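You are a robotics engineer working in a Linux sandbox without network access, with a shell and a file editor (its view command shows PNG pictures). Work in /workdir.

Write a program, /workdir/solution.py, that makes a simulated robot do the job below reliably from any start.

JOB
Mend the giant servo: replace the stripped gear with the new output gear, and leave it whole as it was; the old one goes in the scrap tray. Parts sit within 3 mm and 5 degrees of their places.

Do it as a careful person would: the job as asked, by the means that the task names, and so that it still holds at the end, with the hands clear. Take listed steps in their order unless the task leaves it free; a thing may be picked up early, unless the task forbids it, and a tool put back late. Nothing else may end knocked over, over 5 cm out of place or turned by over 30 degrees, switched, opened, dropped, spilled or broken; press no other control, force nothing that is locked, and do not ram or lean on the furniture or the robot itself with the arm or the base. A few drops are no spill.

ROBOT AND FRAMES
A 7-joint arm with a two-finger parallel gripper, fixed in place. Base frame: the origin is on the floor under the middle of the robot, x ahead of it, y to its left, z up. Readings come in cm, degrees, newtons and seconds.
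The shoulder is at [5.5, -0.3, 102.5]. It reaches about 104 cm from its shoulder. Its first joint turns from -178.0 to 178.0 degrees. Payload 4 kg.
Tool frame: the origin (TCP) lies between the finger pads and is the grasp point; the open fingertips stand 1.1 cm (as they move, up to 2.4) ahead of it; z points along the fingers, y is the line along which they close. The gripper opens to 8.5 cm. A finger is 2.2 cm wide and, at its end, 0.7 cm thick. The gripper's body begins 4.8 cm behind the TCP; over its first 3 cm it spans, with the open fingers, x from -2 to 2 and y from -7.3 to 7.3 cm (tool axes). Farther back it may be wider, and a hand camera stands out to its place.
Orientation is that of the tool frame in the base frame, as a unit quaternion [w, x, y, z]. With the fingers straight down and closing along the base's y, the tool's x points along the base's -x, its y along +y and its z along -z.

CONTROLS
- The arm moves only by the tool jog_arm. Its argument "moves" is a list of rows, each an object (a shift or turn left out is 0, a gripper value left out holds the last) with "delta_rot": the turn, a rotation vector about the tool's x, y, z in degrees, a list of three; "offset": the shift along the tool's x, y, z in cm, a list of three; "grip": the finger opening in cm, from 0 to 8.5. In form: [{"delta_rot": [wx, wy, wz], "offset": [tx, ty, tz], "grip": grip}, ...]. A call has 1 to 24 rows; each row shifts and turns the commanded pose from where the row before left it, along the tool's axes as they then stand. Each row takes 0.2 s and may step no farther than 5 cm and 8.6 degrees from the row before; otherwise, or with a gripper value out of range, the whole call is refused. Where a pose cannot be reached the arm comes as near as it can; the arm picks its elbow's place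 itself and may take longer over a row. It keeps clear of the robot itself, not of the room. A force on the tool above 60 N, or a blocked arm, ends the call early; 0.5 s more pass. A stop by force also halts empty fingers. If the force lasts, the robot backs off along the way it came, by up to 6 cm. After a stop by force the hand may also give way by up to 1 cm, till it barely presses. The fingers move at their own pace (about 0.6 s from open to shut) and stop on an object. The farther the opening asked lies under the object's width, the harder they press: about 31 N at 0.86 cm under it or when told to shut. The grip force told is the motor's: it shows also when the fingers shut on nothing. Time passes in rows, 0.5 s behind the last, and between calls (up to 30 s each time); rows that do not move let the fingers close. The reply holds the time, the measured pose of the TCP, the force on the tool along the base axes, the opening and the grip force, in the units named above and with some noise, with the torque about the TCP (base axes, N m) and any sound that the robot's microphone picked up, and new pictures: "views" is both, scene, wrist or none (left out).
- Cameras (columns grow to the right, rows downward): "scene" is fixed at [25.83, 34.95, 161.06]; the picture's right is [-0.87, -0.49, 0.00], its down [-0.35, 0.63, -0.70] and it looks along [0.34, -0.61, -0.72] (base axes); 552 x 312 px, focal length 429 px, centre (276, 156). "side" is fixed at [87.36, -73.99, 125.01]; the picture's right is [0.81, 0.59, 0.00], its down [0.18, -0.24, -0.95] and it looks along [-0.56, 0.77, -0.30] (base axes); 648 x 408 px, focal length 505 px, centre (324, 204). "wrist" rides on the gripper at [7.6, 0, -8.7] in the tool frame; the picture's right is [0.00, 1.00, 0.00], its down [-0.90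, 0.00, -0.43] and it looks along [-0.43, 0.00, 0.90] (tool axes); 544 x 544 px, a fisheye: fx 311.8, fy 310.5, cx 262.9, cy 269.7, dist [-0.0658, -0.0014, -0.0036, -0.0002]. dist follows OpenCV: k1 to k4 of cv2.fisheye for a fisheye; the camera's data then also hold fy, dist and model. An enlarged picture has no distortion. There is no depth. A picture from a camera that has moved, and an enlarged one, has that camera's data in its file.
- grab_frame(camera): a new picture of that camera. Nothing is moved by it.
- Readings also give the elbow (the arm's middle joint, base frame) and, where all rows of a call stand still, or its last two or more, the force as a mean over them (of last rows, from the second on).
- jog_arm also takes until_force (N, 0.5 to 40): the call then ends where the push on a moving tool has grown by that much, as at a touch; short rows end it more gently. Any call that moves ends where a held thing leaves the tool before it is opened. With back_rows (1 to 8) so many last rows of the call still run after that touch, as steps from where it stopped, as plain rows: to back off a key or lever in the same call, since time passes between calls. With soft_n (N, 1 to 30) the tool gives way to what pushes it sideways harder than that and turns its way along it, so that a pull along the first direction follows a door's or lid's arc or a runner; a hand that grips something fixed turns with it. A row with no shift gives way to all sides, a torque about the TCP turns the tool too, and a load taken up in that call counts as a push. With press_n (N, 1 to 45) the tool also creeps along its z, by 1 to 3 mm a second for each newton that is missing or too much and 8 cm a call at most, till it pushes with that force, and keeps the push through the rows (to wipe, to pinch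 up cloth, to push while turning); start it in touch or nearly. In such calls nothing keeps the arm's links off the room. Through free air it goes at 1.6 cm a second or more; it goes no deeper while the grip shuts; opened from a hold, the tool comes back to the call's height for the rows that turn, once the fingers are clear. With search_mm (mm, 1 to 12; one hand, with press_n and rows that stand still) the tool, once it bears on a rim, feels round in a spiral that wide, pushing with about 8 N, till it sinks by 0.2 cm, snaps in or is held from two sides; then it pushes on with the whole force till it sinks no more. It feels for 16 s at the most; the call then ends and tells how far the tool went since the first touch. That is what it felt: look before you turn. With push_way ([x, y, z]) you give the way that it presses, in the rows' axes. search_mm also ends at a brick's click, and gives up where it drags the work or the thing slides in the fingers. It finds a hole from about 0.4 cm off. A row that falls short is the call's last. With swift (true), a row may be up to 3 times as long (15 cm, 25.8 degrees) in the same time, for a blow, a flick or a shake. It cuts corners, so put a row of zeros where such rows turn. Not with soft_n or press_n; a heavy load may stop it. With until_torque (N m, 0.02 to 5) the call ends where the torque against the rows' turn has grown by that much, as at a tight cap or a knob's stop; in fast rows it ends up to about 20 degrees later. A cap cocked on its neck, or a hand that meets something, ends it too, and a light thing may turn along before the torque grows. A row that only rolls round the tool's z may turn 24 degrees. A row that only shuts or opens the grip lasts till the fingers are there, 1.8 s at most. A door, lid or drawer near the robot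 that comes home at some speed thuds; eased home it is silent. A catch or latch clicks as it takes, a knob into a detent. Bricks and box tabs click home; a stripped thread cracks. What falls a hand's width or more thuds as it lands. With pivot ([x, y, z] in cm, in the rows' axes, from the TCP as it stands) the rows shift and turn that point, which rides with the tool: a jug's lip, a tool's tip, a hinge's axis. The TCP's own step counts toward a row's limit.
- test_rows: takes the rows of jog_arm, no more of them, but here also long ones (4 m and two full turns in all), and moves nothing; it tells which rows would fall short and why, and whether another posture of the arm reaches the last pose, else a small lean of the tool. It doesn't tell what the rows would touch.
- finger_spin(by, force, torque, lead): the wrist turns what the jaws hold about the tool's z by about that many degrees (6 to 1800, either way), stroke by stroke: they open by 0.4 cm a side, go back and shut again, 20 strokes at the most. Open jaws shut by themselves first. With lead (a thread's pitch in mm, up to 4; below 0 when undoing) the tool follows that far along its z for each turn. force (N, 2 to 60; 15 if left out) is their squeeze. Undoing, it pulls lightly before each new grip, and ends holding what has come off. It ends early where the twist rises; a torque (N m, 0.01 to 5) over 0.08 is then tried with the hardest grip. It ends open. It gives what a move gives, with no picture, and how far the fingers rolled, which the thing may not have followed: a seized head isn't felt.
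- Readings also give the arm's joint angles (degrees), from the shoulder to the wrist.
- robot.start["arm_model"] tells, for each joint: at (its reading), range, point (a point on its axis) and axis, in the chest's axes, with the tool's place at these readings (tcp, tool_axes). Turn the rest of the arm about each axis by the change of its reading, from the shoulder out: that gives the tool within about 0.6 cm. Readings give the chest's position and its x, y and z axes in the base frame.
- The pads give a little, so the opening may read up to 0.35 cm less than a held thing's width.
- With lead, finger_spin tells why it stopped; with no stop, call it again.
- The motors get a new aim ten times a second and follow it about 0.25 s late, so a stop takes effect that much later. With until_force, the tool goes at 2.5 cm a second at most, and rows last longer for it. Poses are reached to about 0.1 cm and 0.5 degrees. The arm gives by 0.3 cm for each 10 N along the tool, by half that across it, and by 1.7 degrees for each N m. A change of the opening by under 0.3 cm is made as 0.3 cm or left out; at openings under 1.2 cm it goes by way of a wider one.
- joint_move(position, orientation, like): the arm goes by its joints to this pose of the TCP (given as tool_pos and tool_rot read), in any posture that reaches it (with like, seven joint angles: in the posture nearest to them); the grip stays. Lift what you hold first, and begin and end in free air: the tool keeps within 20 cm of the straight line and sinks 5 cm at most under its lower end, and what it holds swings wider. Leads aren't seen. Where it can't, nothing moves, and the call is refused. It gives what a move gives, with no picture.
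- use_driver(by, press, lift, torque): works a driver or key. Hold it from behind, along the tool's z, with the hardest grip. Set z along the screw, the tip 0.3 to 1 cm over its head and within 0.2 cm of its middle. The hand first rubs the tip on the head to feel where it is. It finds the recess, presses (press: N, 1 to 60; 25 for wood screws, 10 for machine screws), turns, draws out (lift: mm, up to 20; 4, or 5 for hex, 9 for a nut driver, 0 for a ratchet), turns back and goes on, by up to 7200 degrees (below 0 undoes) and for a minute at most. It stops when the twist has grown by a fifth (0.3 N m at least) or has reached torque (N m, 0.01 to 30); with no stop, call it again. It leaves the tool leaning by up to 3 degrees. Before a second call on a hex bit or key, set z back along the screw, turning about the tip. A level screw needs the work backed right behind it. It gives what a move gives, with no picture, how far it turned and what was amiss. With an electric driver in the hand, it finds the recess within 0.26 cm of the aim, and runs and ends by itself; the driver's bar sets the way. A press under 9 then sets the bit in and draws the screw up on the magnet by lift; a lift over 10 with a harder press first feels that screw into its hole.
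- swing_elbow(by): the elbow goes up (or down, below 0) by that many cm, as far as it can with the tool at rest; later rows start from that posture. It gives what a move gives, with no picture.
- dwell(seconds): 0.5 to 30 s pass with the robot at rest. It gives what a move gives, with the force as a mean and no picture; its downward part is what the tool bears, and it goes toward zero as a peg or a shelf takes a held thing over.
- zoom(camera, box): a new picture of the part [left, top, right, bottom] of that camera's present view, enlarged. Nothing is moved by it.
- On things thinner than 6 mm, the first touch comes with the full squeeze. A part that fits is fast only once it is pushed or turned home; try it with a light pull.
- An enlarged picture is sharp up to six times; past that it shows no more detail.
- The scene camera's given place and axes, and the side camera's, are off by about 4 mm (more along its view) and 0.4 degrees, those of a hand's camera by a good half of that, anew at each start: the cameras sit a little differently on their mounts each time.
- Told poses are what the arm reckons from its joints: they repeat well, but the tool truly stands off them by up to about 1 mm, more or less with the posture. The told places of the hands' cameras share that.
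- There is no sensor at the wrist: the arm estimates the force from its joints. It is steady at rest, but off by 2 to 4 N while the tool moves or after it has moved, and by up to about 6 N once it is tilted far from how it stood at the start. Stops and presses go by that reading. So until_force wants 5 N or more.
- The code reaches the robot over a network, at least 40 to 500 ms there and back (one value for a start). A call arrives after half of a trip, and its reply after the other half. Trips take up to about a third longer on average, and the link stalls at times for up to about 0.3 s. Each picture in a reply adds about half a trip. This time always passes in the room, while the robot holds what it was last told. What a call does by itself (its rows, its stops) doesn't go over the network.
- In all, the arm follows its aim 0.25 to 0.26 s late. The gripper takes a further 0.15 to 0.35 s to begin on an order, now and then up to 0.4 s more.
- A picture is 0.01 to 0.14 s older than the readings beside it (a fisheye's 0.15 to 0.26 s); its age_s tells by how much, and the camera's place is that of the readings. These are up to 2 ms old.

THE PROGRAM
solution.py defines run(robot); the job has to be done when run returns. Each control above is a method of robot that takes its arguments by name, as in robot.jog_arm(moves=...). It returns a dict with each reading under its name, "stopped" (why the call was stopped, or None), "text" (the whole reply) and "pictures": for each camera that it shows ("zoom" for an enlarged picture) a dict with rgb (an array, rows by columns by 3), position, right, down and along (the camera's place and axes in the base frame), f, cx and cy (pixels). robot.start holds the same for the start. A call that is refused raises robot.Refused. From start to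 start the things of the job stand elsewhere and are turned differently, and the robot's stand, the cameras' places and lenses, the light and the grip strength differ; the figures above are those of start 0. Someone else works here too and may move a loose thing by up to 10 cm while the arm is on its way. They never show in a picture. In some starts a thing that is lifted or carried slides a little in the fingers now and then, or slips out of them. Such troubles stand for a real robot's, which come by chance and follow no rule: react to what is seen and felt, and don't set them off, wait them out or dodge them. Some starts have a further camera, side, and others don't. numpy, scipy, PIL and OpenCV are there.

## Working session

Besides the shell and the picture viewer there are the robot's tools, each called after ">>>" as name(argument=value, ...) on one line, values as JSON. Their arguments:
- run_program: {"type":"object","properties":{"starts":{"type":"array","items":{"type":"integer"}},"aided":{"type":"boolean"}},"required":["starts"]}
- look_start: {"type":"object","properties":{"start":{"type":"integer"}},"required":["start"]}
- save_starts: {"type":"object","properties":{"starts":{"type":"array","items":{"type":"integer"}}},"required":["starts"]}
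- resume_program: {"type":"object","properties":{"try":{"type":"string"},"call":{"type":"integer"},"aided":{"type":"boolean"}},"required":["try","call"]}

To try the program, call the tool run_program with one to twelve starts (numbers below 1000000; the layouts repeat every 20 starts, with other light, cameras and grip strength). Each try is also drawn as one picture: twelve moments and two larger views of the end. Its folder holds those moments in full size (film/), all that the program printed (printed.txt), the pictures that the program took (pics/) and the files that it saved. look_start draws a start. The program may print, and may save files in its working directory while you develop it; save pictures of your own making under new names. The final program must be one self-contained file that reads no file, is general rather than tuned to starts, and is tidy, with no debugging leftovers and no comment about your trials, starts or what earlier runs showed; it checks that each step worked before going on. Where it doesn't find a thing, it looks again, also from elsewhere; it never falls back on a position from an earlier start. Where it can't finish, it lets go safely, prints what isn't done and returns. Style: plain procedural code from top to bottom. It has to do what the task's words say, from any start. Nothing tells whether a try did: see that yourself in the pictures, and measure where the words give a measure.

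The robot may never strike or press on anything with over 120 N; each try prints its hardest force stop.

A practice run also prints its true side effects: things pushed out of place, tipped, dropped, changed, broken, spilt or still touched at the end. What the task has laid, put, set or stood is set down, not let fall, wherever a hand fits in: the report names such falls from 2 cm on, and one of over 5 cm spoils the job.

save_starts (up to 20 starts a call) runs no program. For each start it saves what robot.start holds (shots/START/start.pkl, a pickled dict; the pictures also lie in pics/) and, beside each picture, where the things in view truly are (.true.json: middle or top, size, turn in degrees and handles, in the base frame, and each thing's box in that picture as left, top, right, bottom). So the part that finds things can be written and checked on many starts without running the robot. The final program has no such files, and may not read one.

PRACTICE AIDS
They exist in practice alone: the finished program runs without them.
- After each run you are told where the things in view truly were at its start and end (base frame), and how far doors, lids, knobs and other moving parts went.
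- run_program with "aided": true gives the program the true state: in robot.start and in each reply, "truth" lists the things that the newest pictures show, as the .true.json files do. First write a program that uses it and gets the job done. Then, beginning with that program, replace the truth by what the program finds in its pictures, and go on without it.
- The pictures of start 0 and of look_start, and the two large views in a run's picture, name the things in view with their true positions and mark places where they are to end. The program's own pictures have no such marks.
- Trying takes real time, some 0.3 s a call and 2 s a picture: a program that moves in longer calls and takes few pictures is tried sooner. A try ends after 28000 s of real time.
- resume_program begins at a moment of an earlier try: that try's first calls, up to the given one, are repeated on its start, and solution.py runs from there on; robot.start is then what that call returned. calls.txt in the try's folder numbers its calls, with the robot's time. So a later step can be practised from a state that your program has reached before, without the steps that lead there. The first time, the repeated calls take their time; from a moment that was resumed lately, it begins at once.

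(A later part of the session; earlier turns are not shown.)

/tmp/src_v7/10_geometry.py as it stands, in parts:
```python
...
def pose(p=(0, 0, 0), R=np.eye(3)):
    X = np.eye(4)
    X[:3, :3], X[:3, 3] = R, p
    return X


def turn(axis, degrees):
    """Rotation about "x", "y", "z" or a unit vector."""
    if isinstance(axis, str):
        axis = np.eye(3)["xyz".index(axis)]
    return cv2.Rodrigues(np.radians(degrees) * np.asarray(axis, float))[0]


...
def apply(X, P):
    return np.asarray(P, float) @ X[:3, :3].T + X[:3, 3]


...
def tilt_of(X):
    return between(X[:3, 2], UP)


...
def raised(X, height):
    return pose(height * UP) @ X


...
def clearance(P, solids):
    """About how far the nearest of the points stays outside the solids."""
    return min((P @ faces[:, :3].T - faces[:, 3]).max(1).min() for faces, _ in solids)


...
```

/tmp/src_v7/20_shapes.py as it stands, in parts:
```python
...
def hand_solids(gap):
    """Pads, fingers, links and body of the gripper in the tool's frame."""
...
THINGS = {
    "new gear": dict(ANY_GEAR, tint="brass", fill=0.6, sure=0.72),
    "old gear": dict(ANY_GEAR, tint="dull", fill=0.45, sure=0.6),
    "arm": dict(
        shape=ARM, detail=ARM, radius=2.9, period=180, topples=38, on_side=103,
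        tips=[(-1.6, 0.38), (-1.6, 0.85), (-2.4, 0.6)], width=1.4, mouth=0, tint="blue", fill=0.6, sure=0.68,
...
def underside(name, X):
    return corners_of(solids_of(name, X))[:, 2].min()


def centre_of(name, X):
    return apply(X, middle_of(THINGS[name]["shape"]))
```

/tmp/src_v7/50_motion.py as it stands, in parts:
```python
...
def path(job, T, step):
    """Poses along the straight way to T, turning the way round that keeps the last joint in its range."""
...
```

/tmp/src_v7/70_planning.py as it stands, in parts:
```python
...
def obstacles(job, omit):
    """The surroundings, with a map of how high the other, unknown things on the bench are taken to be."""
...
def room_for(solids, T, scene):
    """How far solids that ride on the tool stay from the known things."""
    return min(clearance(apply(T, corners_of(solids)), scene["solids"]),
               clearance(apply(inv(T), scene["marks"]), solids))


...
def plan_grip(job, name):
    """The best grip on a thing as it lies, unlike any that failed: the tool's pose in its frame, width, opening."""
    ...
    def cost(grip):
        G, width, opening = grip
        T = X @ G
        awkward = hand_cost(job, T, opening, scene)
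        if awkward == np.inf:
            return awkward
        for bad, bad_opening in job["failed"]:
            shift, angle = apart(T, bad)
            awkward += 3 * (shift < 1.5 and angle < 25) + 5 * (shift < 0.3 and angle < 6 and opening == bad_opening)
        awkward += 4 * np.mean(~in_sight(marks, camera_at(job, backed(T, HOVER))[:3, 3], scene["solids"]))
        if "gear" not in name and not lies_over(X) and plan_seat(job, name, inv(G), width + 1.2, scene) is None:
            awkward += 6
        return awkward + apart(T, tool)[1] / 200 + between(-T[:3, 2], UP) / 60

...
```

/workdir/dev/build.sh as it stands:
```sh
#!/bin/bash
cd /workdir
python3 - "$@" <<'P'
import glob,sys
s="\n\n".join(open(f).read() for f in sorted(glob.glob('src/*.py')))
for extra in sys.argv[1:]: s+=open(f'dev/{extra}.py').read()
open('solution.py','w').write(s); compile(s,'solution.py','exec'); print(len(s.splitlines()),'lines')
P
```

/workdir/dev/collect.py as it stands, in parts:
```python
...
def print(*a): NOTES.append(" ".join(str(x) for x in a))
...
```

View /tmp/m221b.png

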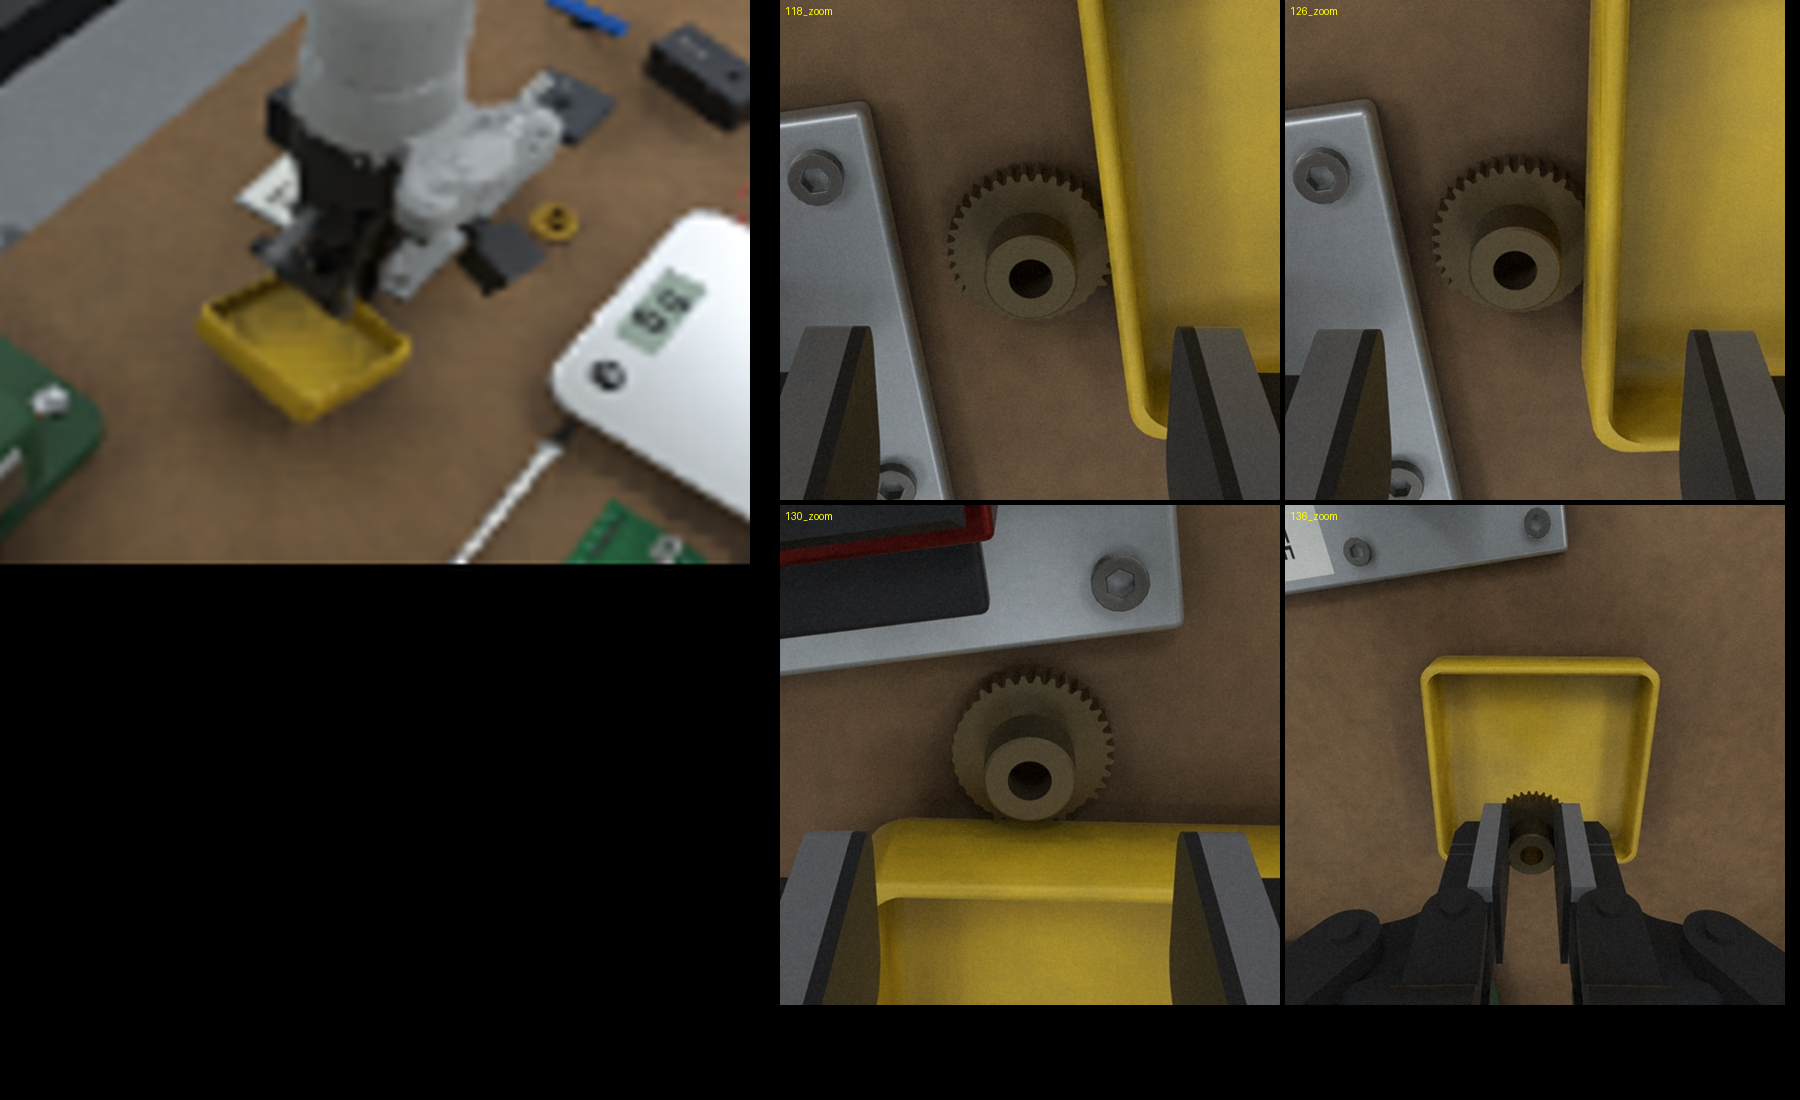

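```bash
cd /workdir && cp solution.py /tmp/solution_v7.py && cat dev/wrap.py && echo ------- && cat dev/resume.py && echo ------ && cat dev/drop.py && echo ----- && cat dev/sum2.py && sed -n 100,128p solution.py && sed -n 782,1004p solution.py
```

```text
# ======== development wrapper (never part of the final file)
import pickle as _pk, time as _tm, traceback as _tb
_J = []
_N, _P, _S = [], [], dict(depth=0, truth={}, last=None)
_NAMES = {"new gear": "output gear", "old gear": "stripped gear", "arm": "output arm", "cover": "gear cover", "tray": "scrap tray"}
def _say(*a): _N.append("  " * _S["depth"] + " ".join(str(x) for x in a))
def _r(v, n=2): return np.round(np.asarray(v, float), n).tolist()
def _px(X): return f"{_r(X[:3, 3])} h{heading(X[:3, 0]):.1f} t{tilt_of(X):.1f}"
def _tr(name, X):
    a = _S["truth"].get(_NAMES[name])
    if not a: return ""
    return f" TRUE d{_r(centre_of(name, X) - a['centre'])} dyaw{wrap(heading(X[:3, 0]) - a['yaw'] - (90 if name == 'arm' else 0)):.0f} tilt{a['tilt']}"
class _Robot:
    def __init__(s, r): s.r, s.start, s.Refused, s.n = r, r.start, r.Refused, 0
    def __getattr__(s, k):
        def call(**kw):
            r = getattr(s.r, k)(**kw); s.n += 1
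            if "pictures" in r and r["pictures"] and "truth" in r:
                _S["truth"] = {**_S["truth"], **{a["name"]: a for a in r["truth"] if "centre" in a}}
            if "joint angles" in r and s.n > 1: _J.append(r["joint angles"])
            if k in ("joint_move", "swing_elbow") and s.n > 1: _say("UNTWIST", k, r["joint angles"])
            if k == "jog_arm":
                ex = [l[:150] for l in r["text"].split("\n") if not l.startswith(("t:", "tool_", "ft_force", "wrist_t", "finger_gap", "grip_force", "joint", "elbow", "chest", "mean", "stopped in", "truth"))]
                if ex or r["stopped"] or "press_n" in kw:
                    st = r["stopped"] or ""
                    _say(f"#{s.n} t{r['t']}", r["tool_pos"], "F", r["ft_force"], "gap", r["finger_gap"], kw.get("press_n", ""), "TOUCH" if "as much as was asked" in st else st[:200], ex or "")
            return r
        return call
def _hook(name, after=None, before=None):
    f = globals()[name]
    def g(*a, **k):
        if before:
            _say(before(*a, **k)); _S["depth"] += 1
        try: out = f(*a, **k)
        finally:
            if before: _S["depth"] -= 1
        if after:
            m = after(out, *a, **k)
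            if m: _say(m)
        return out
    globals()[name] = g
def _keep(pic, job, point=None, half=0, at=None):
    _P.append(dict({k: v for k, v in pic.items() if k != "rgb"}, jpg=cv2.imencode(".jpg", pic["rgb"][:, :, ::-1], [1, 96])[1], at=at, tool=tool_pose(job), truth=_S["truth"], fits=[], call=job["robot"].n,
                   gap=job["reading"]["finger_gap"], known=dict(job["at"])))
def _fit(out, pics, shape, *a):
    if _P: _P[-1]["fits"].append((out[0][0], out[0][1]))
def _best(): return f"p{len(_P) - 1} share " + (f"{_P[-1]['fits'][0][1]:.2f}/{_P[-1]['fits'][-1][1]:.2f}" if _P[-1]["fits"] else "-")
def _track(out, pic, name, X): _S["rec"] = out; _P[-1]["fits"].append(out); _P[-1]["guess"] = X; _S["filled"] = filled([pic], name, out[0])
def _tray(out, pics, centre): _S["rec"] = out; _P[-1]["fits"].append(out); return f"tray {out[1]:.2f} {_px(out[0])}" + _tr("tray", out[0]) if len(pics) > 1 else None
def _rec(out, pics, name, centre):
    _P[-1]["guess"] = centre
    for p in _P[-3:]: p["fits"].append(out)
    return f"recognise {name} p{len(_P) - 1} score {out[1]:.2f} fill {filled(pics, name, out[0]):.2f} from {_r(centre - centre_of(name, out[0]), 1)} S{_r(apply(inv(_S['job']['servo']), centre_of(name, out[0])), 1)} t{tilt_of(out[0]):.0f}" + _tr(name, out[0])
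_hook("recognise", _rec); _hook("track", _track); _hook("recognise_tray", _tray); _hook("in_fingers", lambda out, *a: _P[-1].update(guess=a[2:]) or _P[-1]["fits"].append(out))
_hook("look", _keep); _hook("settle", _fit)
_hook("examine", lambda Y, job, name: f"examine {name} {_best()} fill {_S.pop('filled', -1):.2f} " + (f"NONE {_px(_S['rec'][0])}" + _tr(name, _S['rec'][0]) if Y is None else _px(Y) + _tr(name, Y)))
_hook("check_grip", lambda ok, job: f"grip {ok} {_best()} H {_r(job['in_hand'][:3, 3])} z{_r(job['in_hand'][:3, 2])}" + _tr(job["held"], tool_pose(job) @ job["in_hand"]))
_hook("check_servo", lambda X, job: f"servo {_best()} shaft {_r(apply(X, [SHAFT, 0, 9]) - apply(job['servo'], [SHAFT, 0, 9]))}")
_hook("fit_servo", lambda o, job, X: f"fit_servo {_best()} {_px(o[1])}")
_hook("calibrate", lambda o, job: f"calibrated {_px(job['servo'])} fix {_r(job['camera_fix'][:3, 3])} {_r(rotvec(job['camera_fix'][:3, :3]))}")
_hook("misfit_of", lambda o, job, name: f"misfit {name} {None if o is None else _r(o)}")
_hook("plan_grip", lambda o, job, name, *a: "plan_grip None" if o is None else f"plan_grip {name} G{_r(o[0][:3, 3], 1)} w{o[1]} o{o[2]:.1f} tilt {tilt_of(job['at'][name]):.0f} lean {tilt_of(job['at'][name] @ o[0] @ pose(R=DOWN)):.0f} post {_r(posture(job, job['at'][name] @ o[0]), 0)}")
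_hook("plan_release", lambda o, job, spots: "plan_release None" if o is None else f"plan_release S{_r(apply(inv(job['servo']), o[1]), 1)} z {o[0][2, 3]:.2f} tilt {tilt_of(o[0] @ job['in_hand']):.0f} lean {tilt_of(o[0] @ pose(R=DOWN)):.0f}")
_hook("line_up", lambda T, job, *a: "line_up " + ("None" if T is None else f"T {_r(T[:3, 3])} off {_r((tool_pose(job) - T)[:2, 3])}"))
_hook("lose", lambda o, job: f"LOST {job['lost']} at S{_r(apply(inv(job['servo']), job['reading']['tool_pos']), 1)} t{job['reading']['t']}")
_hook("travel", lambda ok, job, T, *a: None if ok or job["lost"] & {_S.get("was")} else f"TRAVEL FAILED {_r(apart(tool_pose(job), T))} joints {job['reading']['joint angles']} post {_r(posture(job, T), 0)}")
for _n in ("find", "pick_up", "set_aside", "put_on", "press_home", "take_off", "scrap", "fit"):
    _hook(_n, (lambda n: lambda out, *a: None if out in (None, True) else f"-> {n} {out}")(_n), (lambda n: lambda job, *a: f"{n} {' '.join(a)} #{job['robot'].n} t{job['reading']['t']}")(_n))
_new_job = new_job
def new_job(robot):
    _S["job"] = _new_job(robot); return _S["job"]
_run = run
def run(robot):
    t0 = _tm.process_time()
    try: _run(_Robot(robot))
    except Exception: _say(_tb.format_exc()); print(_tb.format_exc()[-600:])
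    finally:
        job = _S["job"]
        _say("cpu", round(_tm.process_time() - t0), "t", job["reading"]["t"], "pics", len(_P), "calls", job["robot"].n, "j2min", np.min(_J, 0)[1], "j3max", np.abs(_J).max(0)[2], "j6max", np.abs(_J).max(0)[5])
        open("notes.txt", "w").write("\n".join(_N) + "\n")
        _pk.dump(dict(pics=_P, job={k: v for k, v in job.items() if k not in ("robot", "reading", "lens")}), open("log.pkl", "wb"))
-------


# ======== development only: carry on with the last step from a resumed moment
def _run(robot):
    job = _S["job"] = _pk.load(open("/workdir/runs/020_start102/log.pkl", "rb"))["job"]
    job.update(robot=robot, lens=robot.grab_frame(camera="wrist")["pictures"]["wrist"], reading=robot.dwell(seconds=0.5))
    job["mounted"].discard("arm"); job["lost"].add("arm"); job["failed"] = []
    job["at"]["arm"] = pose([53.9, 9.7, 86], turn("z", -64))
    fit(job, "arm"); clear_away(job)
------


# ======== development only: let go of held things at random moments, to exercise the recovery
import random as _rnd
_R = _rnd.Random(_tm.time()); _D = dict(n={})
_follow0 = follow
def follow(job, poses, **options):
    name = job["held"]
    if name and len(poses) > 6 and not options and _D["n"].get(name, 0) < DROPS.get(name, 0) and _R.random() < 0.6 and apart(poses[0], poses[-1])[0] > 6:
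        _D["n"][name] = _D["n"].get(name, 0) + 1
        ks = [k for k in range(2, len(poses)) if poses[k][2, 3] > max(P[2, 3] for P in poses) - 2.5] or [len(poses) - 1]
        k = _R.choice(ks)
        extra = poses[k] @ pose(R=turn("y", _R.uniform(-15, 15)) @ turn("x", _R.uniform(-15, 15)))
        if _follow0(job, poses[:k + 1] + [raised(extra, 1.0)]):
            _say("INJECTED DROP")
            job["robot"].jog_arm(moves=[{"grip": job["width"] + 1.0}]); jog(job, [{"grip": 0.0}, STILL])
            if job["held"]: _say("still held")
        return False
    return _follow0(job, poses, **options)
DROPS = {"arm": 2, "cover": 2, "old gear": 1, "new gear": 1}
-----
import sys,re,glob,json
for d in sorted(sum([glob.glob('/workdir/runs/'+a+'*') for a in sys.argv[1:]],[])):
    L=open(d+'/notes.txt').read().splitlines(); print('==',d.split('/')[-1],L[-1]); prev=''; false=[]
    for l in L:
        l=l.strip(); flag=any(k in l for k in ('NONE','LOST','FAILED','None','False','Traceback','Error','stopped in','UNTWIST','recognise','blocked','rose to'))
        if l.startswith('->') or 'left the tool' in l or ('FAILED' in l and 'LOST' in prev) or 'out of reach' in l and 'out of reach' in prev: flag=False
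        prev=l
        m=re.search(r'TRUE d(\[.*?\])',l); err=max(map(abs,json.loads(m[1]))) if m else 0
        if l.startswith('recognise'):
            if err>2: false.append(l.split()[-18 if False else l.split().index('score')-1]+':'+l.split()[l.split().index('score')+1]); continue
            l=re.sub(r' from \[.*?\]','',l); l=re.sub(r' dyaw\S+','',l)
        elif err>(0.7 if 'tray' in l else 0.35): flag=True
        if re.search(r'plan_(grip|release).* lean (\d\d)',l) or re.search(r'plan_grip.*tilt (\d\d)',l): flag=True; l=l.split(' post')[0]
        if l.startswith('#') and 'TOUCH' not in l and 'heard' not in l and 'left the' not in l and len(l)>90 and 'out of reach' not in l: flag=True
        if flag:
            if false: print('   false',*false); false=[]
            print('  ',l[:170])
    if false: print('   false',*false)
    return np.array(faces + [[0, 0, -1, -z[0]], [0, 0, 1, z[1]]]), np.array(corners)


def placed(solids, X):
    out = []
    for faces, corners in solids:
        normals = faces[:, :3] @ X[:3, :3].T
        out.append((np.c_[normals, faces[:, 3] + normals @ X[:3, 3]], apply(X, corners)))
    return out


def in_sight(P, eye, solids):
    """Which of the points no solid hides from the eye."""
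    seen = np.ones(len(P), bool)
    for faces, _ in solids:
        rate = (eye - P) @ faces[:, :3].T
        room = faces[:, 3] - 0.03 - P @ faces[:, :3].T
        t = room / np.where(np.abs(rate) < 1e-9, 1e-9, rate)
        enter = np.where(rate <= -1e-9, t, 0).max(1)
        leave = np.where(rate > -1e-9, t, 1).min(1)
        seen &= enter >= leave
    return seen


def clearance(P, solids):
    """About how far the nearest of the points stays outside the solids."""
    return min((P @ faces[:, :3].T - faces[:, 3]).max(1).min() for faces, _ in solids)


# ---------------------------------------------------------------- looking with the hand's camera

PAD_GIVE = 0.2
OVERHANG_HEIGHTS = (2.5, 4.0, 5.5)


def servo_shape(job, omit=None):
    """The servo with the parts that are on it, in its own frame."""
    return joined([(BASE, pose())]
                  + [(THINGS[name]["shape"], job["seats"][name]) for name in sorted(job["mounted"] - {omit})])


def camera_at(job, T):
    return T @ job["mount"] @ job["camera_fix"]


def look(job, point=None, half=0.0, at=None):
    """A picture of what lies within half of a point, or the whole view, for measuring the thing named by at."""
    tool = tool_pose(job)
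    if point is None:
        pic = dict(job["robot"].grab_frame(camera="wrist")["pictures"]["wrist"])
    else:
        Q = apply(inv(camera_at(job, tool)), point)
        size = np.array(job["lens"]["rgb"].shape[1::-1])
        r = np.clip(1.1 * job["lens"]["f"] * np.arctan(half / norm(Q)), 40, size.min() / 2)
        centre = np.clip(project(job["lens"], Q), r, size - r)
        frame = [int(v) for v in (*(centre - r), *(centre + r))]
        pic = dict(job["robot"].zoom(camera="wrist", box=frame)["pictures"]["zoom"])
    solids = placed(hand_solids(job["reading"]["finger_gap"] - PAD_GIVE), tool)
    if job["held"] not in (None, at):
        solids += solids_of(job["held"], tool @ job["in_hand"])
    if at != "servo":
        solids += surroundings(job, at)["solids"]
    pic.update(camera=told_camera(pic) @ job["camera_fix"], wood=job["wood"], bench=job["bench"])
    pic["blockers"] = placed(solids, inv(pic["camera"]))
    return pic


def survey(job):
    """Take the whole view, and note where it shows bare bench and where it shows anything else."""
    pic = look(job)
    wood, shown = top_view(pic, job["grid"], "wood")
    job["clutter"][shown] = wood[shown] < 0.5
    job["once_bare"] |= ~job["clutter"]
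    job["overhangs"] &= [top_view(pic, job["grid"] + height * UP, "wood")[0] < 0.5 for height in OVERHANG_HEIGHTS]
    return pic


def in_tray(job, point):
    return "tray" in job["at"] and np.abs(apply(inv(job["at"]["tray"]), point)[:2]).max() < 3.2


def resting_places(job, name):
    """The map's grid, lifted to where the middle of a thing would be if it lay on what is known to be there."""
    tops = [footprint(job, [solid]) * (solid[1][:, 2].max() - job["bench"])
            for solid in surroundings(job, name)["solids"]]
    return job["grid"] + (np.max(tops, axis=0) * (name != "tray") + middle_of(THINGS[name]["shape"])[2])[..., None] * UP


def note(job, name, X):
    """Keep the pose at which a thing was seen, of its like-looking turns the one nearest to how it was."""
    former = job["at"].get(name, X)[:3, 0]
    job["at"][name] = max(around(X, rz=range(0, 360, THINGS[name]["period"])), key=lambda Y: Y[:3, 0] @ former)
    job["lost"].discard(name)


def miss(job, name):
    job["lost"].add(name)
    job["mounted"].discard(name)


def examine(job, name):
    """Look closely whether a thing is where it should be. Notes and returns its pose, or notes it as lost."""
    thing, X = THINGS[name], job["at"][name]
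    pic = look(job, centre_of(name, X), thing["radius"] + 2, name)
    if name == "tray":
        Y, score = recognise_tray([pic], centre_of(name, X))
    elif lies_over(X):
        Y, score = X, filled([pic], name, X)
    else:
        Y, score = track(pic, name, X)
    unmoved = norm(centre_of(name, Y) - centre_of(name, X)) < 0.5 and between(Y[:3, 2], X[:3, 2]) < 15
    if score < thing["sure"] - 0.22 * unmoved:
        miss(job, name)
        return None
    note(job, name, Y)
    return job["at"][name]


def overview(job, point, turned=0, distance=30):
    """A pose from which the hand's camera sees the bench round a point."""
    return aimed(job, point, turn("z", bearing(job, point) + turned) @ DOWN, distance)


def look_round(job, point, distance, half=None, at=None):
    """Pictures from three sides of a point: of what lies within half of it, or else whole views."""
    pics = []
    for turned in np.array([100, 0, -100]) * np.copysign(1, job["reading"]["joint angles"][6]):
        view = overview(job, point, turned, distance)
        travel(job, view, None if job["held"] else 8.5)
        if distance > 25:
            untwist(job, view)
        pics.append(look(job, point, half, at) if half else survey(job))
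    return pics


def odds_of(job, name, near):
    """For each cell of the map, how likely a thing last seen near a point is to lie there."""
    distance = norm((job["grid"] - near)[..., :2], axis=2)
    if name in job["at"]:
        odds = ramp(-distance, -24, -4) * (0.5 + 0.5 * cv2.blur(job["once_bare"].astype(np.float32), (9, 9)))
    else:
        odds = ramp(-distance, -36, -10)
    for other in loose_things(job, name):
        if THINGS[other]["tint"] == THINGS[name]["tint"]:
            odds *= 1 - 0.7 * cv2.dilate(footprint(job, solids_of(other, job["at"][other])), np.ones((5, 5)))
    return odds


def find(job, name):
    """Search for a thing round where it was last, then from elsewhere, and look at each likely place from all sides."""
    thing, near = THINGS[name], np.r_[job["at"].get(name, job["servo"])[:2, 3], job["bench"]]
    miss(job, name)
    for attempt, (x, y) in enumerate([(0, 0), (-7, 0), (7, 0), (0, 7), (0, -7)]):
        wide = look_round(job, near + job["servo"][:3, :3] @ [x, y, 0], 15 if job["held"] else 28)
        fits = []
        for place in likely_places(wide, name, resting_places(job, name), odds_of(job, name, near))[:3 + attempt]:
            if name == "tray":
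                fits.append(recognise_tray(wide, place))
            else:
                fits.append(recognise(look_round(job, place, 14 + attempt, thing["radius"] + 2.5, name), name, place))
            if fits[-1][1] > thing["sure"] - 0.1 * (name != "tray"):
                break
        X, score = max(fits, key=lambda fit: fit[1], default=(None, 0))
        if score > thing["sure"] - 0.18 - 0.04 * attempt:
            return note(job, name, X)
    raise RuntimeError(f"the {name} is nowhere to be seen")


def check_servo(job):
    """The servo's pose as the camera sees it from here, which cancels the arm's own small errors."""
    pic = look(job, apply(job["servo"], [0, -1, 3]), 8, "servo")
    X, share = settle([pic], servo_shape(job), [job["servo"]], [0.15, 0.15, 0.1, 0.15, 0.15, 0.3], 0.2)[0]
    return X if share > 0.45 else job["servo"]


def check_grip(job):
    """Measure how the held thing sits in the fingers and tell whether it was seen there."""
    name, tool = job["held"], tool_pose(job)
    thing, X = THINGS[name], tool @ job["in_hand"]
    X, share = in_fingers(look(job, centre_of(name, X), thing["radius"] + 0.8, name), name, X, tool)
    if share < 0.4:
        return False
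    H = inv(tool) @ X
    if name in ("arm", "cover") and abs(H[1, 1]) > 0.99:
        # Flat pads hold flat sides square, which the picture shows less surely than the top face.
        top = pose([0, 0, 2 * middle_of(thing["shape"])[2]])
        H = H @ top @ pose(R=turn("x", np.degrees(np.arctan(H[1, 2] / H[1, 1])))) @ inv(top)
    job["in_hand"] = H
    return True


def fit_servo(job, X):
    """A close picture of the closed servo, its pose if that is within a centimetre of X, and the share found."""
    pic, shape = look(job, apply(X, [0, -1, 4]), 8.5, "servo"), servo_shape(job)
    steps = np.arange(-1.2, 1.3, 0.3)
    guesses = likeliest([pic], shape, around(X, x=steps, y=steps, z=[-0.6, 0, 0.6], rz=[-3, 0, 3]), 0.3, 6)
    return (pic, *settle([pic], shape, guesses, [0.4, 0.4, 0.6, 0.5, 0.5, 3], 0.3)[0])


def locate_servo(job):
    """Find the servo in the fixed cameras' pictures, or else by looking about, and then from above."""
    found = [search_servo(dict(pic, camera=told_camera(pic)), job["bench"])
             for pic in job["robot"].start["pictures"].values()]
    places = [X[:3, 3] for X, score in sorted(found, key=lambda f: -f[1]) if score > 0.04]
    places += [np.r_[(job["shoulder"] + turn("z", a) @ [56, 0, 0])[:2], job["bench"]] for a in (0, -25, -50, 25, 50)]
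    for place in places:
        untwist(job, overview(job, place))
        travel(job, overview(job, place))
        pic = look(job, at="servo")
        X, score = search_servo(pic, job["bench"])
        if score > 0.15:
            _, X, share = fit_servo(job, X)
            if share > 0.45:
                job["servo"], job["wood"] = levelled(X), wood_colour(pic, X)
                job["grid"] = level_grid(np.r_[X[:2, 3], job["bench"]], 36, MAP_STEP)
                job["clutter"] = np.ones(job["grid"].shape[:2], bool)
                job["once_bare"] = ~job["clutter"]
                job["overhangs"] = np.array([job["clutter"] for _ in OVERHANG_HEIGHTS])
                return
    raise RuntimeError("the servo is nowhere to be seen")


def calibrate(job):
    """Fit the servo's pose and the camera's true seat on the hand to views from three sides and one touch."""
    centre = apply(job["servo"], [0, 0, 4])
    pics, seen = [], []
    for turned in (70, -70, 0):
        travel(job, overview(job, centre, turned, 15))
        pic, X, share = fit_servo(job, job["servo"])
        if share > 0.45:
            pics.append(pic)
            seen.append(inv(pic["camera"]) @ X)
    if len(pics) < 2:
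        raise RuntimeError("the servo could not be measured")
    marks = patch((-4, 4), (-3, 3), (1, 9), (2, 2, 2))
    spread = np.array([0.4, 0.4, 0.4, 0.3, 0.3, 0.3, 2, 2, 2, 0.1, 0.1, 3])

    def misfit(x):
        views = [inv(pic["camera"] @ twist(x[:6])) @ job["servo"] @ twist(x[6:]) for pic in pics]
        return np.r_[np.ravel([apply(A, marks) - apply(B, marks) for A, B in zip(views, seen)]) / 0.1, x / spread]

    servo = levelled(job["servo"] @ twist(least_squares(misfit, np.zeros(12)).x[6:]))
    contact = pose(apply(servo, [-1.8, 0, COVER_TOP + fingertips(0)]), turn("z", bearing(job, centre)) @ DOWN)
    set_fingers(job, 0)
    if not (travel(job, raised(contact, 1.8)) and touch(job, raised(contact, -1.5))):
        raise RuntimeError("the servo's cover was not felt where it was seen")
    job["servo"], spread[8] = raised(servo, tool_pose(job)[2, 3] - contact[2, 3]), 0.01
    move(job, raised(tool_pose(job), 4))
    x = least_squares(misfit, np.zeros(12)).x
    job["camera_fix"], job["servo"] = twist(x[:6]), levelled(job["servo"] @ twist(x[6:]))
    job["bench"] = job["grid"][..., 2] = job["servo"][2, 3]
```

```bash
cd /workdir && python3 - <<'P'
f='src/70_planning.py'; s=open(f).read()
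old='''        if awkward == np.inf:
            return awkward
        for bad, bad_opening in job["failed"]:
'''
new='''        if awkward == np.inf:
            return awkward
        awkward += 20 * (room_for(hand_solids(width), T, scene) < 0)  # the fingers would shut on something else too
        for bad, bad_opening in job["failed"]:
'''
assert s.count(old)==1
open(f,'w').write(s.replace(old,new))
import glob
open('/tmp/solution_v8.py','w').write("\n\n".join(open(f).read() for f in sorted(glob.glob('src/*.py'))))
P
diff /tmp/solution_v7.py /tmp/solution_v8.py; ls runs/02[0-2]_start*/log.pkl | wc -l
cat > dev/t10b.py <<'P'
import sys,pickle,glob,numpy as np,time
sys.path.insert(0,'/tmp')
import solution_v7 as A, solution_v8 as B
from multiprocessing import Pool
def load(f):
    L=pickle.load(open(f,'rb')); job=L['job']; job['failed']=[]; job['held']=None; job['lost']=set()
    T=L['pics'][-1]['tool']; x,y,z,w=A.Rotation.from_matrix(T[:3,:3]).as_quat()
    job['reading']=dict(tool_pos=T[:3,3],tool_rot=[w,x,y,z],finger_gap=8.5); return L,job
def same(a,b): return (a is None)==(b is None) and (a is None or (np.allclose(a[0],b[0]) and a[2]==b[2]))
def nominal(f):
    L,job=load(f); out=[]
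    first={}
    for p in L['pics']:
        if p['at'] in ('new gear',) and 'new gear' in p['known'] and 'ng' not in first: first['ng']=p['known']['new gear']
    tray=job['at']['tray']
    for name,mounted in (('arm',{'arm','cover','old gear'}),('cover',{'cover','old gear'}),('old gear',{'old gear'}),('new gear',set())):
        job['mounted']=mounted; job['at']={'tray':tray,'new gear':first['ng'],**{m:job['servo']@job['seats'][m] for m in mounted}}
        out.append(same(A.plan_grip(job,name),B.plan_grip(job,name)))
    return f.split('/')[1],out
def beside(k):
    r=np.random.default_rng(k); L,job=load(files[k%len(files)])
    name=['old gear','new gear','arm'][k%3]; tray=job['at']['tray']; job['mounted']=set()
    for _ in range(200):
        X=tray@A.pose(R=A.turn('z',90*r.integers(4)))@A.pose([3.95+r.uniform(0.8,2.0),r.uniform(-3.5,3.5),0],A.turn('z',r.uniform(0,360)))
        job['at']={'tray':tray,name:X}; sc=A.obstacles(job,name)
        if A.room_for(A.THINGS[name]['shape']['solids'],A.raised(X,0.02),sc)>0: break
    res=[]
    for M in (A,B):
        t=time.process_time(); g=M.plan_grip(job,name)
        res.append(None if g is None else (round(A.room_for(A.hand_solids(g[1]),X@g[0],sc),2),round(A.tilt_of(X@g[0]@A.pose(R=A.DOWN))),round(time.process_time()-t,1)))
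    return name,res
files=sorted(glob.glob('runs/020_start*/log.pkl'))
with Pool(4) as p:
    for o in p.map(nominal,files): print(o)
    R=p.map(beside,range(90))
print('closed hand overlaps: old',sum(r[1][0] is not None and r[1][0][0]<0 for r in R),'new',sum(r[1][1] is not None and r[1][1][0]<0 for r in R),'none',sum(r[1][1] is None for r in R),'of',len(R))
for r in R:
    if r[1][0] is None or r[1][0][0]<0: print(r)
P
time python3 dev/t10b.py
```

```text
1169a1170
>         awkward += 20 * (room_for(hand_solids(width), T, scene) < 0)  # the fingers would shut on something else too
8
('020_start102', [True, True, True, True])
closed hand overlaps: old 13 new 3 none 0 of 90
('new gear', [(np.float64(-0.18), 0, 0.6), (np.float64(0.1), 0, 0.7)])
('new gear', [(np.float64(-0.01), 0, 0.3), (np.float64(0.42), 0, 0.6)])
('arm', [(np.float64(-0.32), 0, 0.2), (np.float64(-0.32), 0, 0.2)])
('old gear', [(np.float64(-0.05), 0, 0.3), (np.float64(0.53), 0, 0.3)])
('arm', [(np.float64(-0.14), 0, 0.2), (np.float64(0.61), 22, 0.2)])
('old gear', [(np.float64(-0.04), 0, 0.8), (np.float64(0.23), 0, 0.8)])
('arm', [(np.float64(-0.27), 0, 0.3), (np.float64(0.51), 0, 0.3)])
('arm', [(np.float64(-0.08), 0, 2.5), (np.float64(0.27), 0, 2.5)])
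('arm', [(np.float64(-0.27), 0, 0.1), (np.float64(-0.27), 0, 0.3)])
('arm', [(np.float64(-0.05), 0, 3.5), (np.float64(0.24), 0, 3.6)])
('arm', [(np.float64(-0.12), 0, 2.1), (np.float64(0.23), 0, 2.1)])
('arm', [(np.float64(-0.36), 0, 0.2), (np.float64(0.78), 0, 0.4)])
('arm', [(np.float64(-0.2), 0, 0.3), (np.float64(-0.2), 0, 0.3)])
real	1m3.307s
user	1m59.420s
sys	0m0.708s
```

```bash
cd /workdir && python3 - <<'P'
f='src/70_planning.py'; s=open(f).read()
old='''        if awkward == np.inf:
            return awkward
        awkward += 20 * (room_for(hand_solids(width), T, scene) < 0)  # the fingers would shut on something else too
'''
new='''        if awkward == np.inf or room_for(hand_solids(width), T, scene) < -0.05:  # no room for the fingers to shut
            return np.inf
'''
assert s.count(old)==1
open(f,'w').write(s.replace(old,new))
import glob
open('/tmp/solution_v8.py','w').write("\n\n".join(open(f).read() for f in sorted(glob.glob('src/*.py'))))
P
diff /tmp/solution_v7.py /tmp/solution_v8.py; ls -d runs/01[89]_* runs/02[0-2]_* | tr '\n' ' '
sed -i "s#files=sorted(glob.glob('runs/020_start\*/log.pkl'))#files=sorted(glob.glob('runs/01[6-9]_start*/log.pkl')+glob.glob('runs/02[0-2]_start*/log.pkl')); files=[f for f in files if 'overhangs' in pickle.load(open(f,'rb'))['job']]#; s#range(90)#range(240)#; s#for o in p.map(nominal,files): print(o)#N=p.map(nominal,files); print('nominal unchanged',sum(all(o[1]) for o in N),'of',len(N),[o for o in N if not all(o[1])])#; s#r\[1\]\[0\] is None or r\[1\]\[0\]\[0\]<0: print(r)#r[1][1] is None or r[1][1][0]<0 or r[1][1][1]>25 or r[1][1][2]>8: print(r)#" dev/t10b.py
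time python3 dev/t10b.py
```

```text
1168,1169c1168,1169
<         if awkward == np.inf:
<             return awkward
---
>         if awkward == np.inf or room_for(hand_solids(width), T, scene) < -0.05:  # no room for the fingers to shut
>             return np.inf
runs/018_start52 runs/018_start53 runs/018_start54 runs/018_start55 runs/018_start56 runs/018_start57 runs/018_start58 runs/018_start59 runs/018_start60 runs/018_start61 runs/019_start102 runs/019_start103 runs/019_start104 runs/019_start105 runs/019_start106 runs/019_start107 runs/019_start108 runs/019_start109 runs/019_start110 runs/019_start111 runs/020_start102 runs/021_start102 runs/022_start62 runs/022_start65 runs/022_start66 runs/022_start69 runs/022_start71 runs/022_start76 multiprocessing.pool.RemoteTraceback: 
"""
Traceback (most recent call last):
  File "/workdir/dev/t10b.py", line 17, in nominal
    job['mounted']=mounted; job['at']={'tray':tray,'new gear':first['ng'],**{m:job['servo']@job['seats'][m] for m in mounted}}
                                                              ~~~~~^^^^^^
KeyError: 'ng'
"""

The above exception was the direct cause of the following exception:

Traceback (most recent call last):
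  File "/workdir/dev/t10b.py", line 34, in <module>
    N=p.map(nominal,files); print('nominal unchanged',sum(all(o[1]) for o in N),'of',len(N),[o for o in N if not all(o[1])])
KeyError: 'ng'

real	0m20.813s
user	0m37.443s
sys	0m0.804s
```

```bash
cd /workdir && sed -i "s#files=\[f for f in files if 'overhangs'#files=[f for f in files if '021_' not in f and 'overhangs'#" dev/t10b.py && cat >> dev/t10b.py <<'P'
def lying(k):
    r=np.random.default_rng(1000+k); L,job=load(files[k%len(files)])
    name=['old gear','new gear','arm','cover'][k%4]; th=A.THINGS[name]; tray=job['at']['tray']; job['mounted']=set()
    for _ in range(500):
        tilt=r.choice([0,th['on_side'],180])
        X=A.pose(R=A.turn('z',r.uniform(0,360))@A.turn('x',tilt))
        p=A.apply(job['servo'],[r.uniform(-10,12),r.uniform(-9,8),0]); on=(abs(A.apply(A.inv(job['servo']),p)[0])<5.2 and -6.6<A.apply(A.inv(job['servo']),p)[1]<3)
        X[:3,3]=p-np.r_[A.centre_of(name,X)[:2],A.underside(name,X)-0.56*on]
        job['at']={'tray':tray,name:X}; sc=A.obstacles(job,name)
        if A.room_for(th['shape']['solids'],A.raised(X,0.02),sc)>0 and A.clearance(A.apply(X,th['shape']['edges'][:,:3])+[0,0,.02],sc['solids'])>0: break
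    a,b=A.plan_grip(job,name),B.plan_grip(job,name)
    return name,tilt,a is None,b is None,same(a,b), None if a is None else round(float(A.room_for(A.hand_solids(a[1]),X@a[0],sc)),2)
with Pool(4) as p: R=p.map(lying,range(240),chunksize=2)
print('lying: none old',sum(r[2] for r in R),'new',sum(r[3] for r in R),'same',sum(r[4] for r in R),'of',len(R)); print([r for r in R if r[3] or not r[4]])
P
time python3 dev/t10b.py
```

```text
nominal unchanged 21 of 21 []
closed hand overlaps: old 27 new 7 none 2 of 240
('new gear', [(np.float64(-0.01), 0, 0.3), (np.float64(-0.01), 0, 0.3)])
('old gear', [(np.float64(-0.04), 0, 0.9), (np.float64(-0.04), 0, 0.9)])
('arm', [(np.float64(-0.27), 0, 0.1), (np.float64(0.1), 0, 14.3)])
('arm', [(np.float64(-0.27), 0, 4.8), (np.float64(0.21), 0, 12.2)])
('arm', [(np.float64(-0.35), 22, 0.1), None])
('arm', [(np.float64(-0.2), 0, 0.2), (np.float64(0.13), 0, 14.0)])
('arm', [(np.float64(-0.35), 0, 0.3), (np.float64(-0.02), 0, 14.8)])
('arm', [(np.float64(-0.27), 0, 8.3), (np.float64(0.4), 0, 10.2)])
('arm', [(np.float64(1.03), 0, 8.2), (np.float64(1.03), 0, 8.9)])
('arm', [(np.float64(-0.31), 0, 0.2), (np.float64(0.48), 18, 10.5)])
('arm', [(np.float64(0.96), 0, 10.0), (np.float64(0.96), 0, 11.1)])
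('arm', [(np.float64(-0.34), 0, 0.1), (np.float64(-0.02), 6, 8.2)])
('arm', [(np.float64(-0.17), 12, 4.6), (np.float64(-0.01), 12, 5.1)])
('arm', [(np.float64(-0.32), 0, 0.0), (np.float64(-0.05), 0, 4.5)])
('arm', [None, None])
('arm', [(np.float64(-0.21), 0, 8.1), (np.float64(-0.03), 0, 7.5)])
('arm', [(np.float64(-0.15), 11, 0.2), (np.float64(0.15), 12, 8.6)])
Still running in the background as job /tmp/bash_jobs.1000/ab21ee6d00dd (pid 7603).
```

```bash
cat /tmp/bash_jobs.1000/ab21ee6d00dd/stdout | tail -5; cat /tmp/bash_jobs.1000/ab21ee6d00dd/stderr | tail; ps aux | grep t10b | head; nproc
```

```text
('arm', [(np.float64(-0.17), 12, 4.6), (np.float64(-0.01), 12, 5.1)])
('arm', [(np.float64(-0.32), 0, 0.0), (np.float64(-0.05), 0, 4.5)])
('arm', [None, None])
('arm', [(np.float64(-0.21), 0, 8.1), (np.float64(-0.03), 0, 7.5)])
('arm', [(np.float64(-0.15), 11, 0.2), (np.float64(0.15), 12, 8.6)])
agent     7954  0.0  0.0   4320  2676 ?        S    00:58   0:00 grep t10b
2
```

```bash
tail -2 /tmp/bash_jobs.1000/ab21ee6d00dd/stdout | sed 's/np.int64//g'; cat /tmp/bash_jobs.1000/ab21ee6d00dd/stderr
```

```text
lying: none old 0 new 0 same 234 of 240
[('old gear', (180), False, False, False, -0.25), ('new gear', (180), False, False, False, -0.43), ('new gear', (180), False, False, False, -0.35), ('new gear', (180), False, False, False, -0.36), ('arm', (103), False, False, False, -0.14), ('new gear', (119), False, False, False, -0.16)]

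real	27m40.594s
user	54m18.820s
sys	0m4.067s
```

```bash
cd /workdir && dev/build.sh && diff solution.py /tmp/solution_v8.py && md5sum solution.py && rm -rf /tmp/src_v8 && cp -r src /tmp/src_v8 && awk 'length>120' solution.py | wc -l
```

```text
1536 lines
6b551ae7eb50f07bd9f297e8935e81fd  solution.py
0
```

>>> run_program(starts=[221])

```text
start 221: the program ran to its end; ended at 403 s after 204 calls; force stops 0; side effects: none; picture: runs/024_start221/film.png
truly, at the start (base frame, cm): output gear middle [61.1, 1.5, 86.7], turned 24.0 degrees; gear cover middle [54.0, -2.5, 92.5], turned -90.0 degrees; output arm middle [54.0, -4.1, 94.7], turned -90.0 degrees; scrap tray top [56.5, -16.0, 86.4], turned -90.0 degrees; vice jaw middle [40.0, -33.0, 93.0], slid to 0.0 (shut 0.0, open 8.0); vice screw bar middle [32.5, -33.0, 90.6], turned to 0.0 degrees (shut 0.0, open -200.0); scrap tray middle [56.5, -16.0, 87.0], turned -90.0 degrees
truly, at the end (base frame, cm): output gear middle [54.0, -4.1, 93.0], turned -54.0 degrees; gear cover middle [54.0, -2.5, 92.5], turned -90.0 degrees; output arm middle [54.0, -4.1, 94.7], turned -90.0 degrees; stripped gear middle [56.6, -16.1, 87.1], turned -113.0 degrees; scrap tray top [56.5, -16.3, 86.4], turned -89.0 degrees; scrap tray middle [56.5, -16.3, 87.0], turned -89.0 degrees; flux brush middle [68.8, -16.5, 86.4], turned 90.0 degrees; bench scale tare button middle [68.9, -7.0, 87.9], slid to -0.0 (shut 0.0, open 0.2); soldering iron middle [77.7, -26.0, 90.3], turned -90.0 degrees; vice jaw middle [40.0, -33.0, 93.0], slid to 0.0 (shut 0.0, open 8.0); green splitter board middle [75.0, -16.0, 86.7], turned -90.0 degrees; iron stand middle [77.5, -26.0, 88.6], turned -90.0 degrees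; bench scale middle [77.5, -1.5, 86.9], turned -90.0 degrees; solder reel middle [74.5, -34.8, 87.2], turned -70.0 degrees; spare part peg middle [56.5, 10.0, 87.2], turned -90.0 degrees; flux jar lid middle [84.5, -15.2, 88.4], turned -90.0 degrees
truly, parts that move: vice jaw slides from 0 (shut) to 80 (open) mm: 0 at the start, 0 to 0 on the way, 0 at the end; vice screw bar turns from 0 (shut) to -200 (open) degrees: 0 at the start, 0 to 0 on the way, 0 at the end; bench scale tare button slides from 0 (shut) to 2 (open) mm: -0 at the start, -0 to -0 on the way, -0 at the end; servo horn turns from -62 (shut) to 62 (open) degrees: 20 at the start, 20 to 20 on the way, 20 at the end; tester knob turns from -120 (shut) to 120 (open) degrees: -0 at the start, -0 to -0 on the way, -0 at the end; aileron trim knob turns from -90 (shut) to 90 (open) degrees: -0 at the start, -0 to -0 on the way, -0 at the end; tester switch turns from -12 (shut) to 12 (open) degrees: -12 at the start, -12 to -12 on the way, -12 at the end; aileron stick turns from 0 (shut) to 25 (open) degrees: 0 at the start, 0 to 0 on the way, 0 at the end
The servo is mended and closed, and the stripped gear is in the scrap tray.
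```

```bash
cd /workdir && python3 -c "
from PIL import Image, ImageDraw
import os
d='runs/024_start221/pics/'
fs=sorted(f for f in os.listdir(d) if f.endswith('.png'))
i=[k for k,f in enumerate(fs) if 'wrist' in f][-1]
W=Image.new('RGB',(1600,640))
for c,f in enumerate([fs[i-3]]+fs[i:i+9]):
    im=Image.open(d+f).convert('RGB').resize((320,320))
    ImageDraw.Draw(im).text((5,5),f,fill=(255,255,0))
    W.paste(im,(c%5*320,c//5*320))
W.save('/tmp/m221c.png')"
```

```text
(no output)
```

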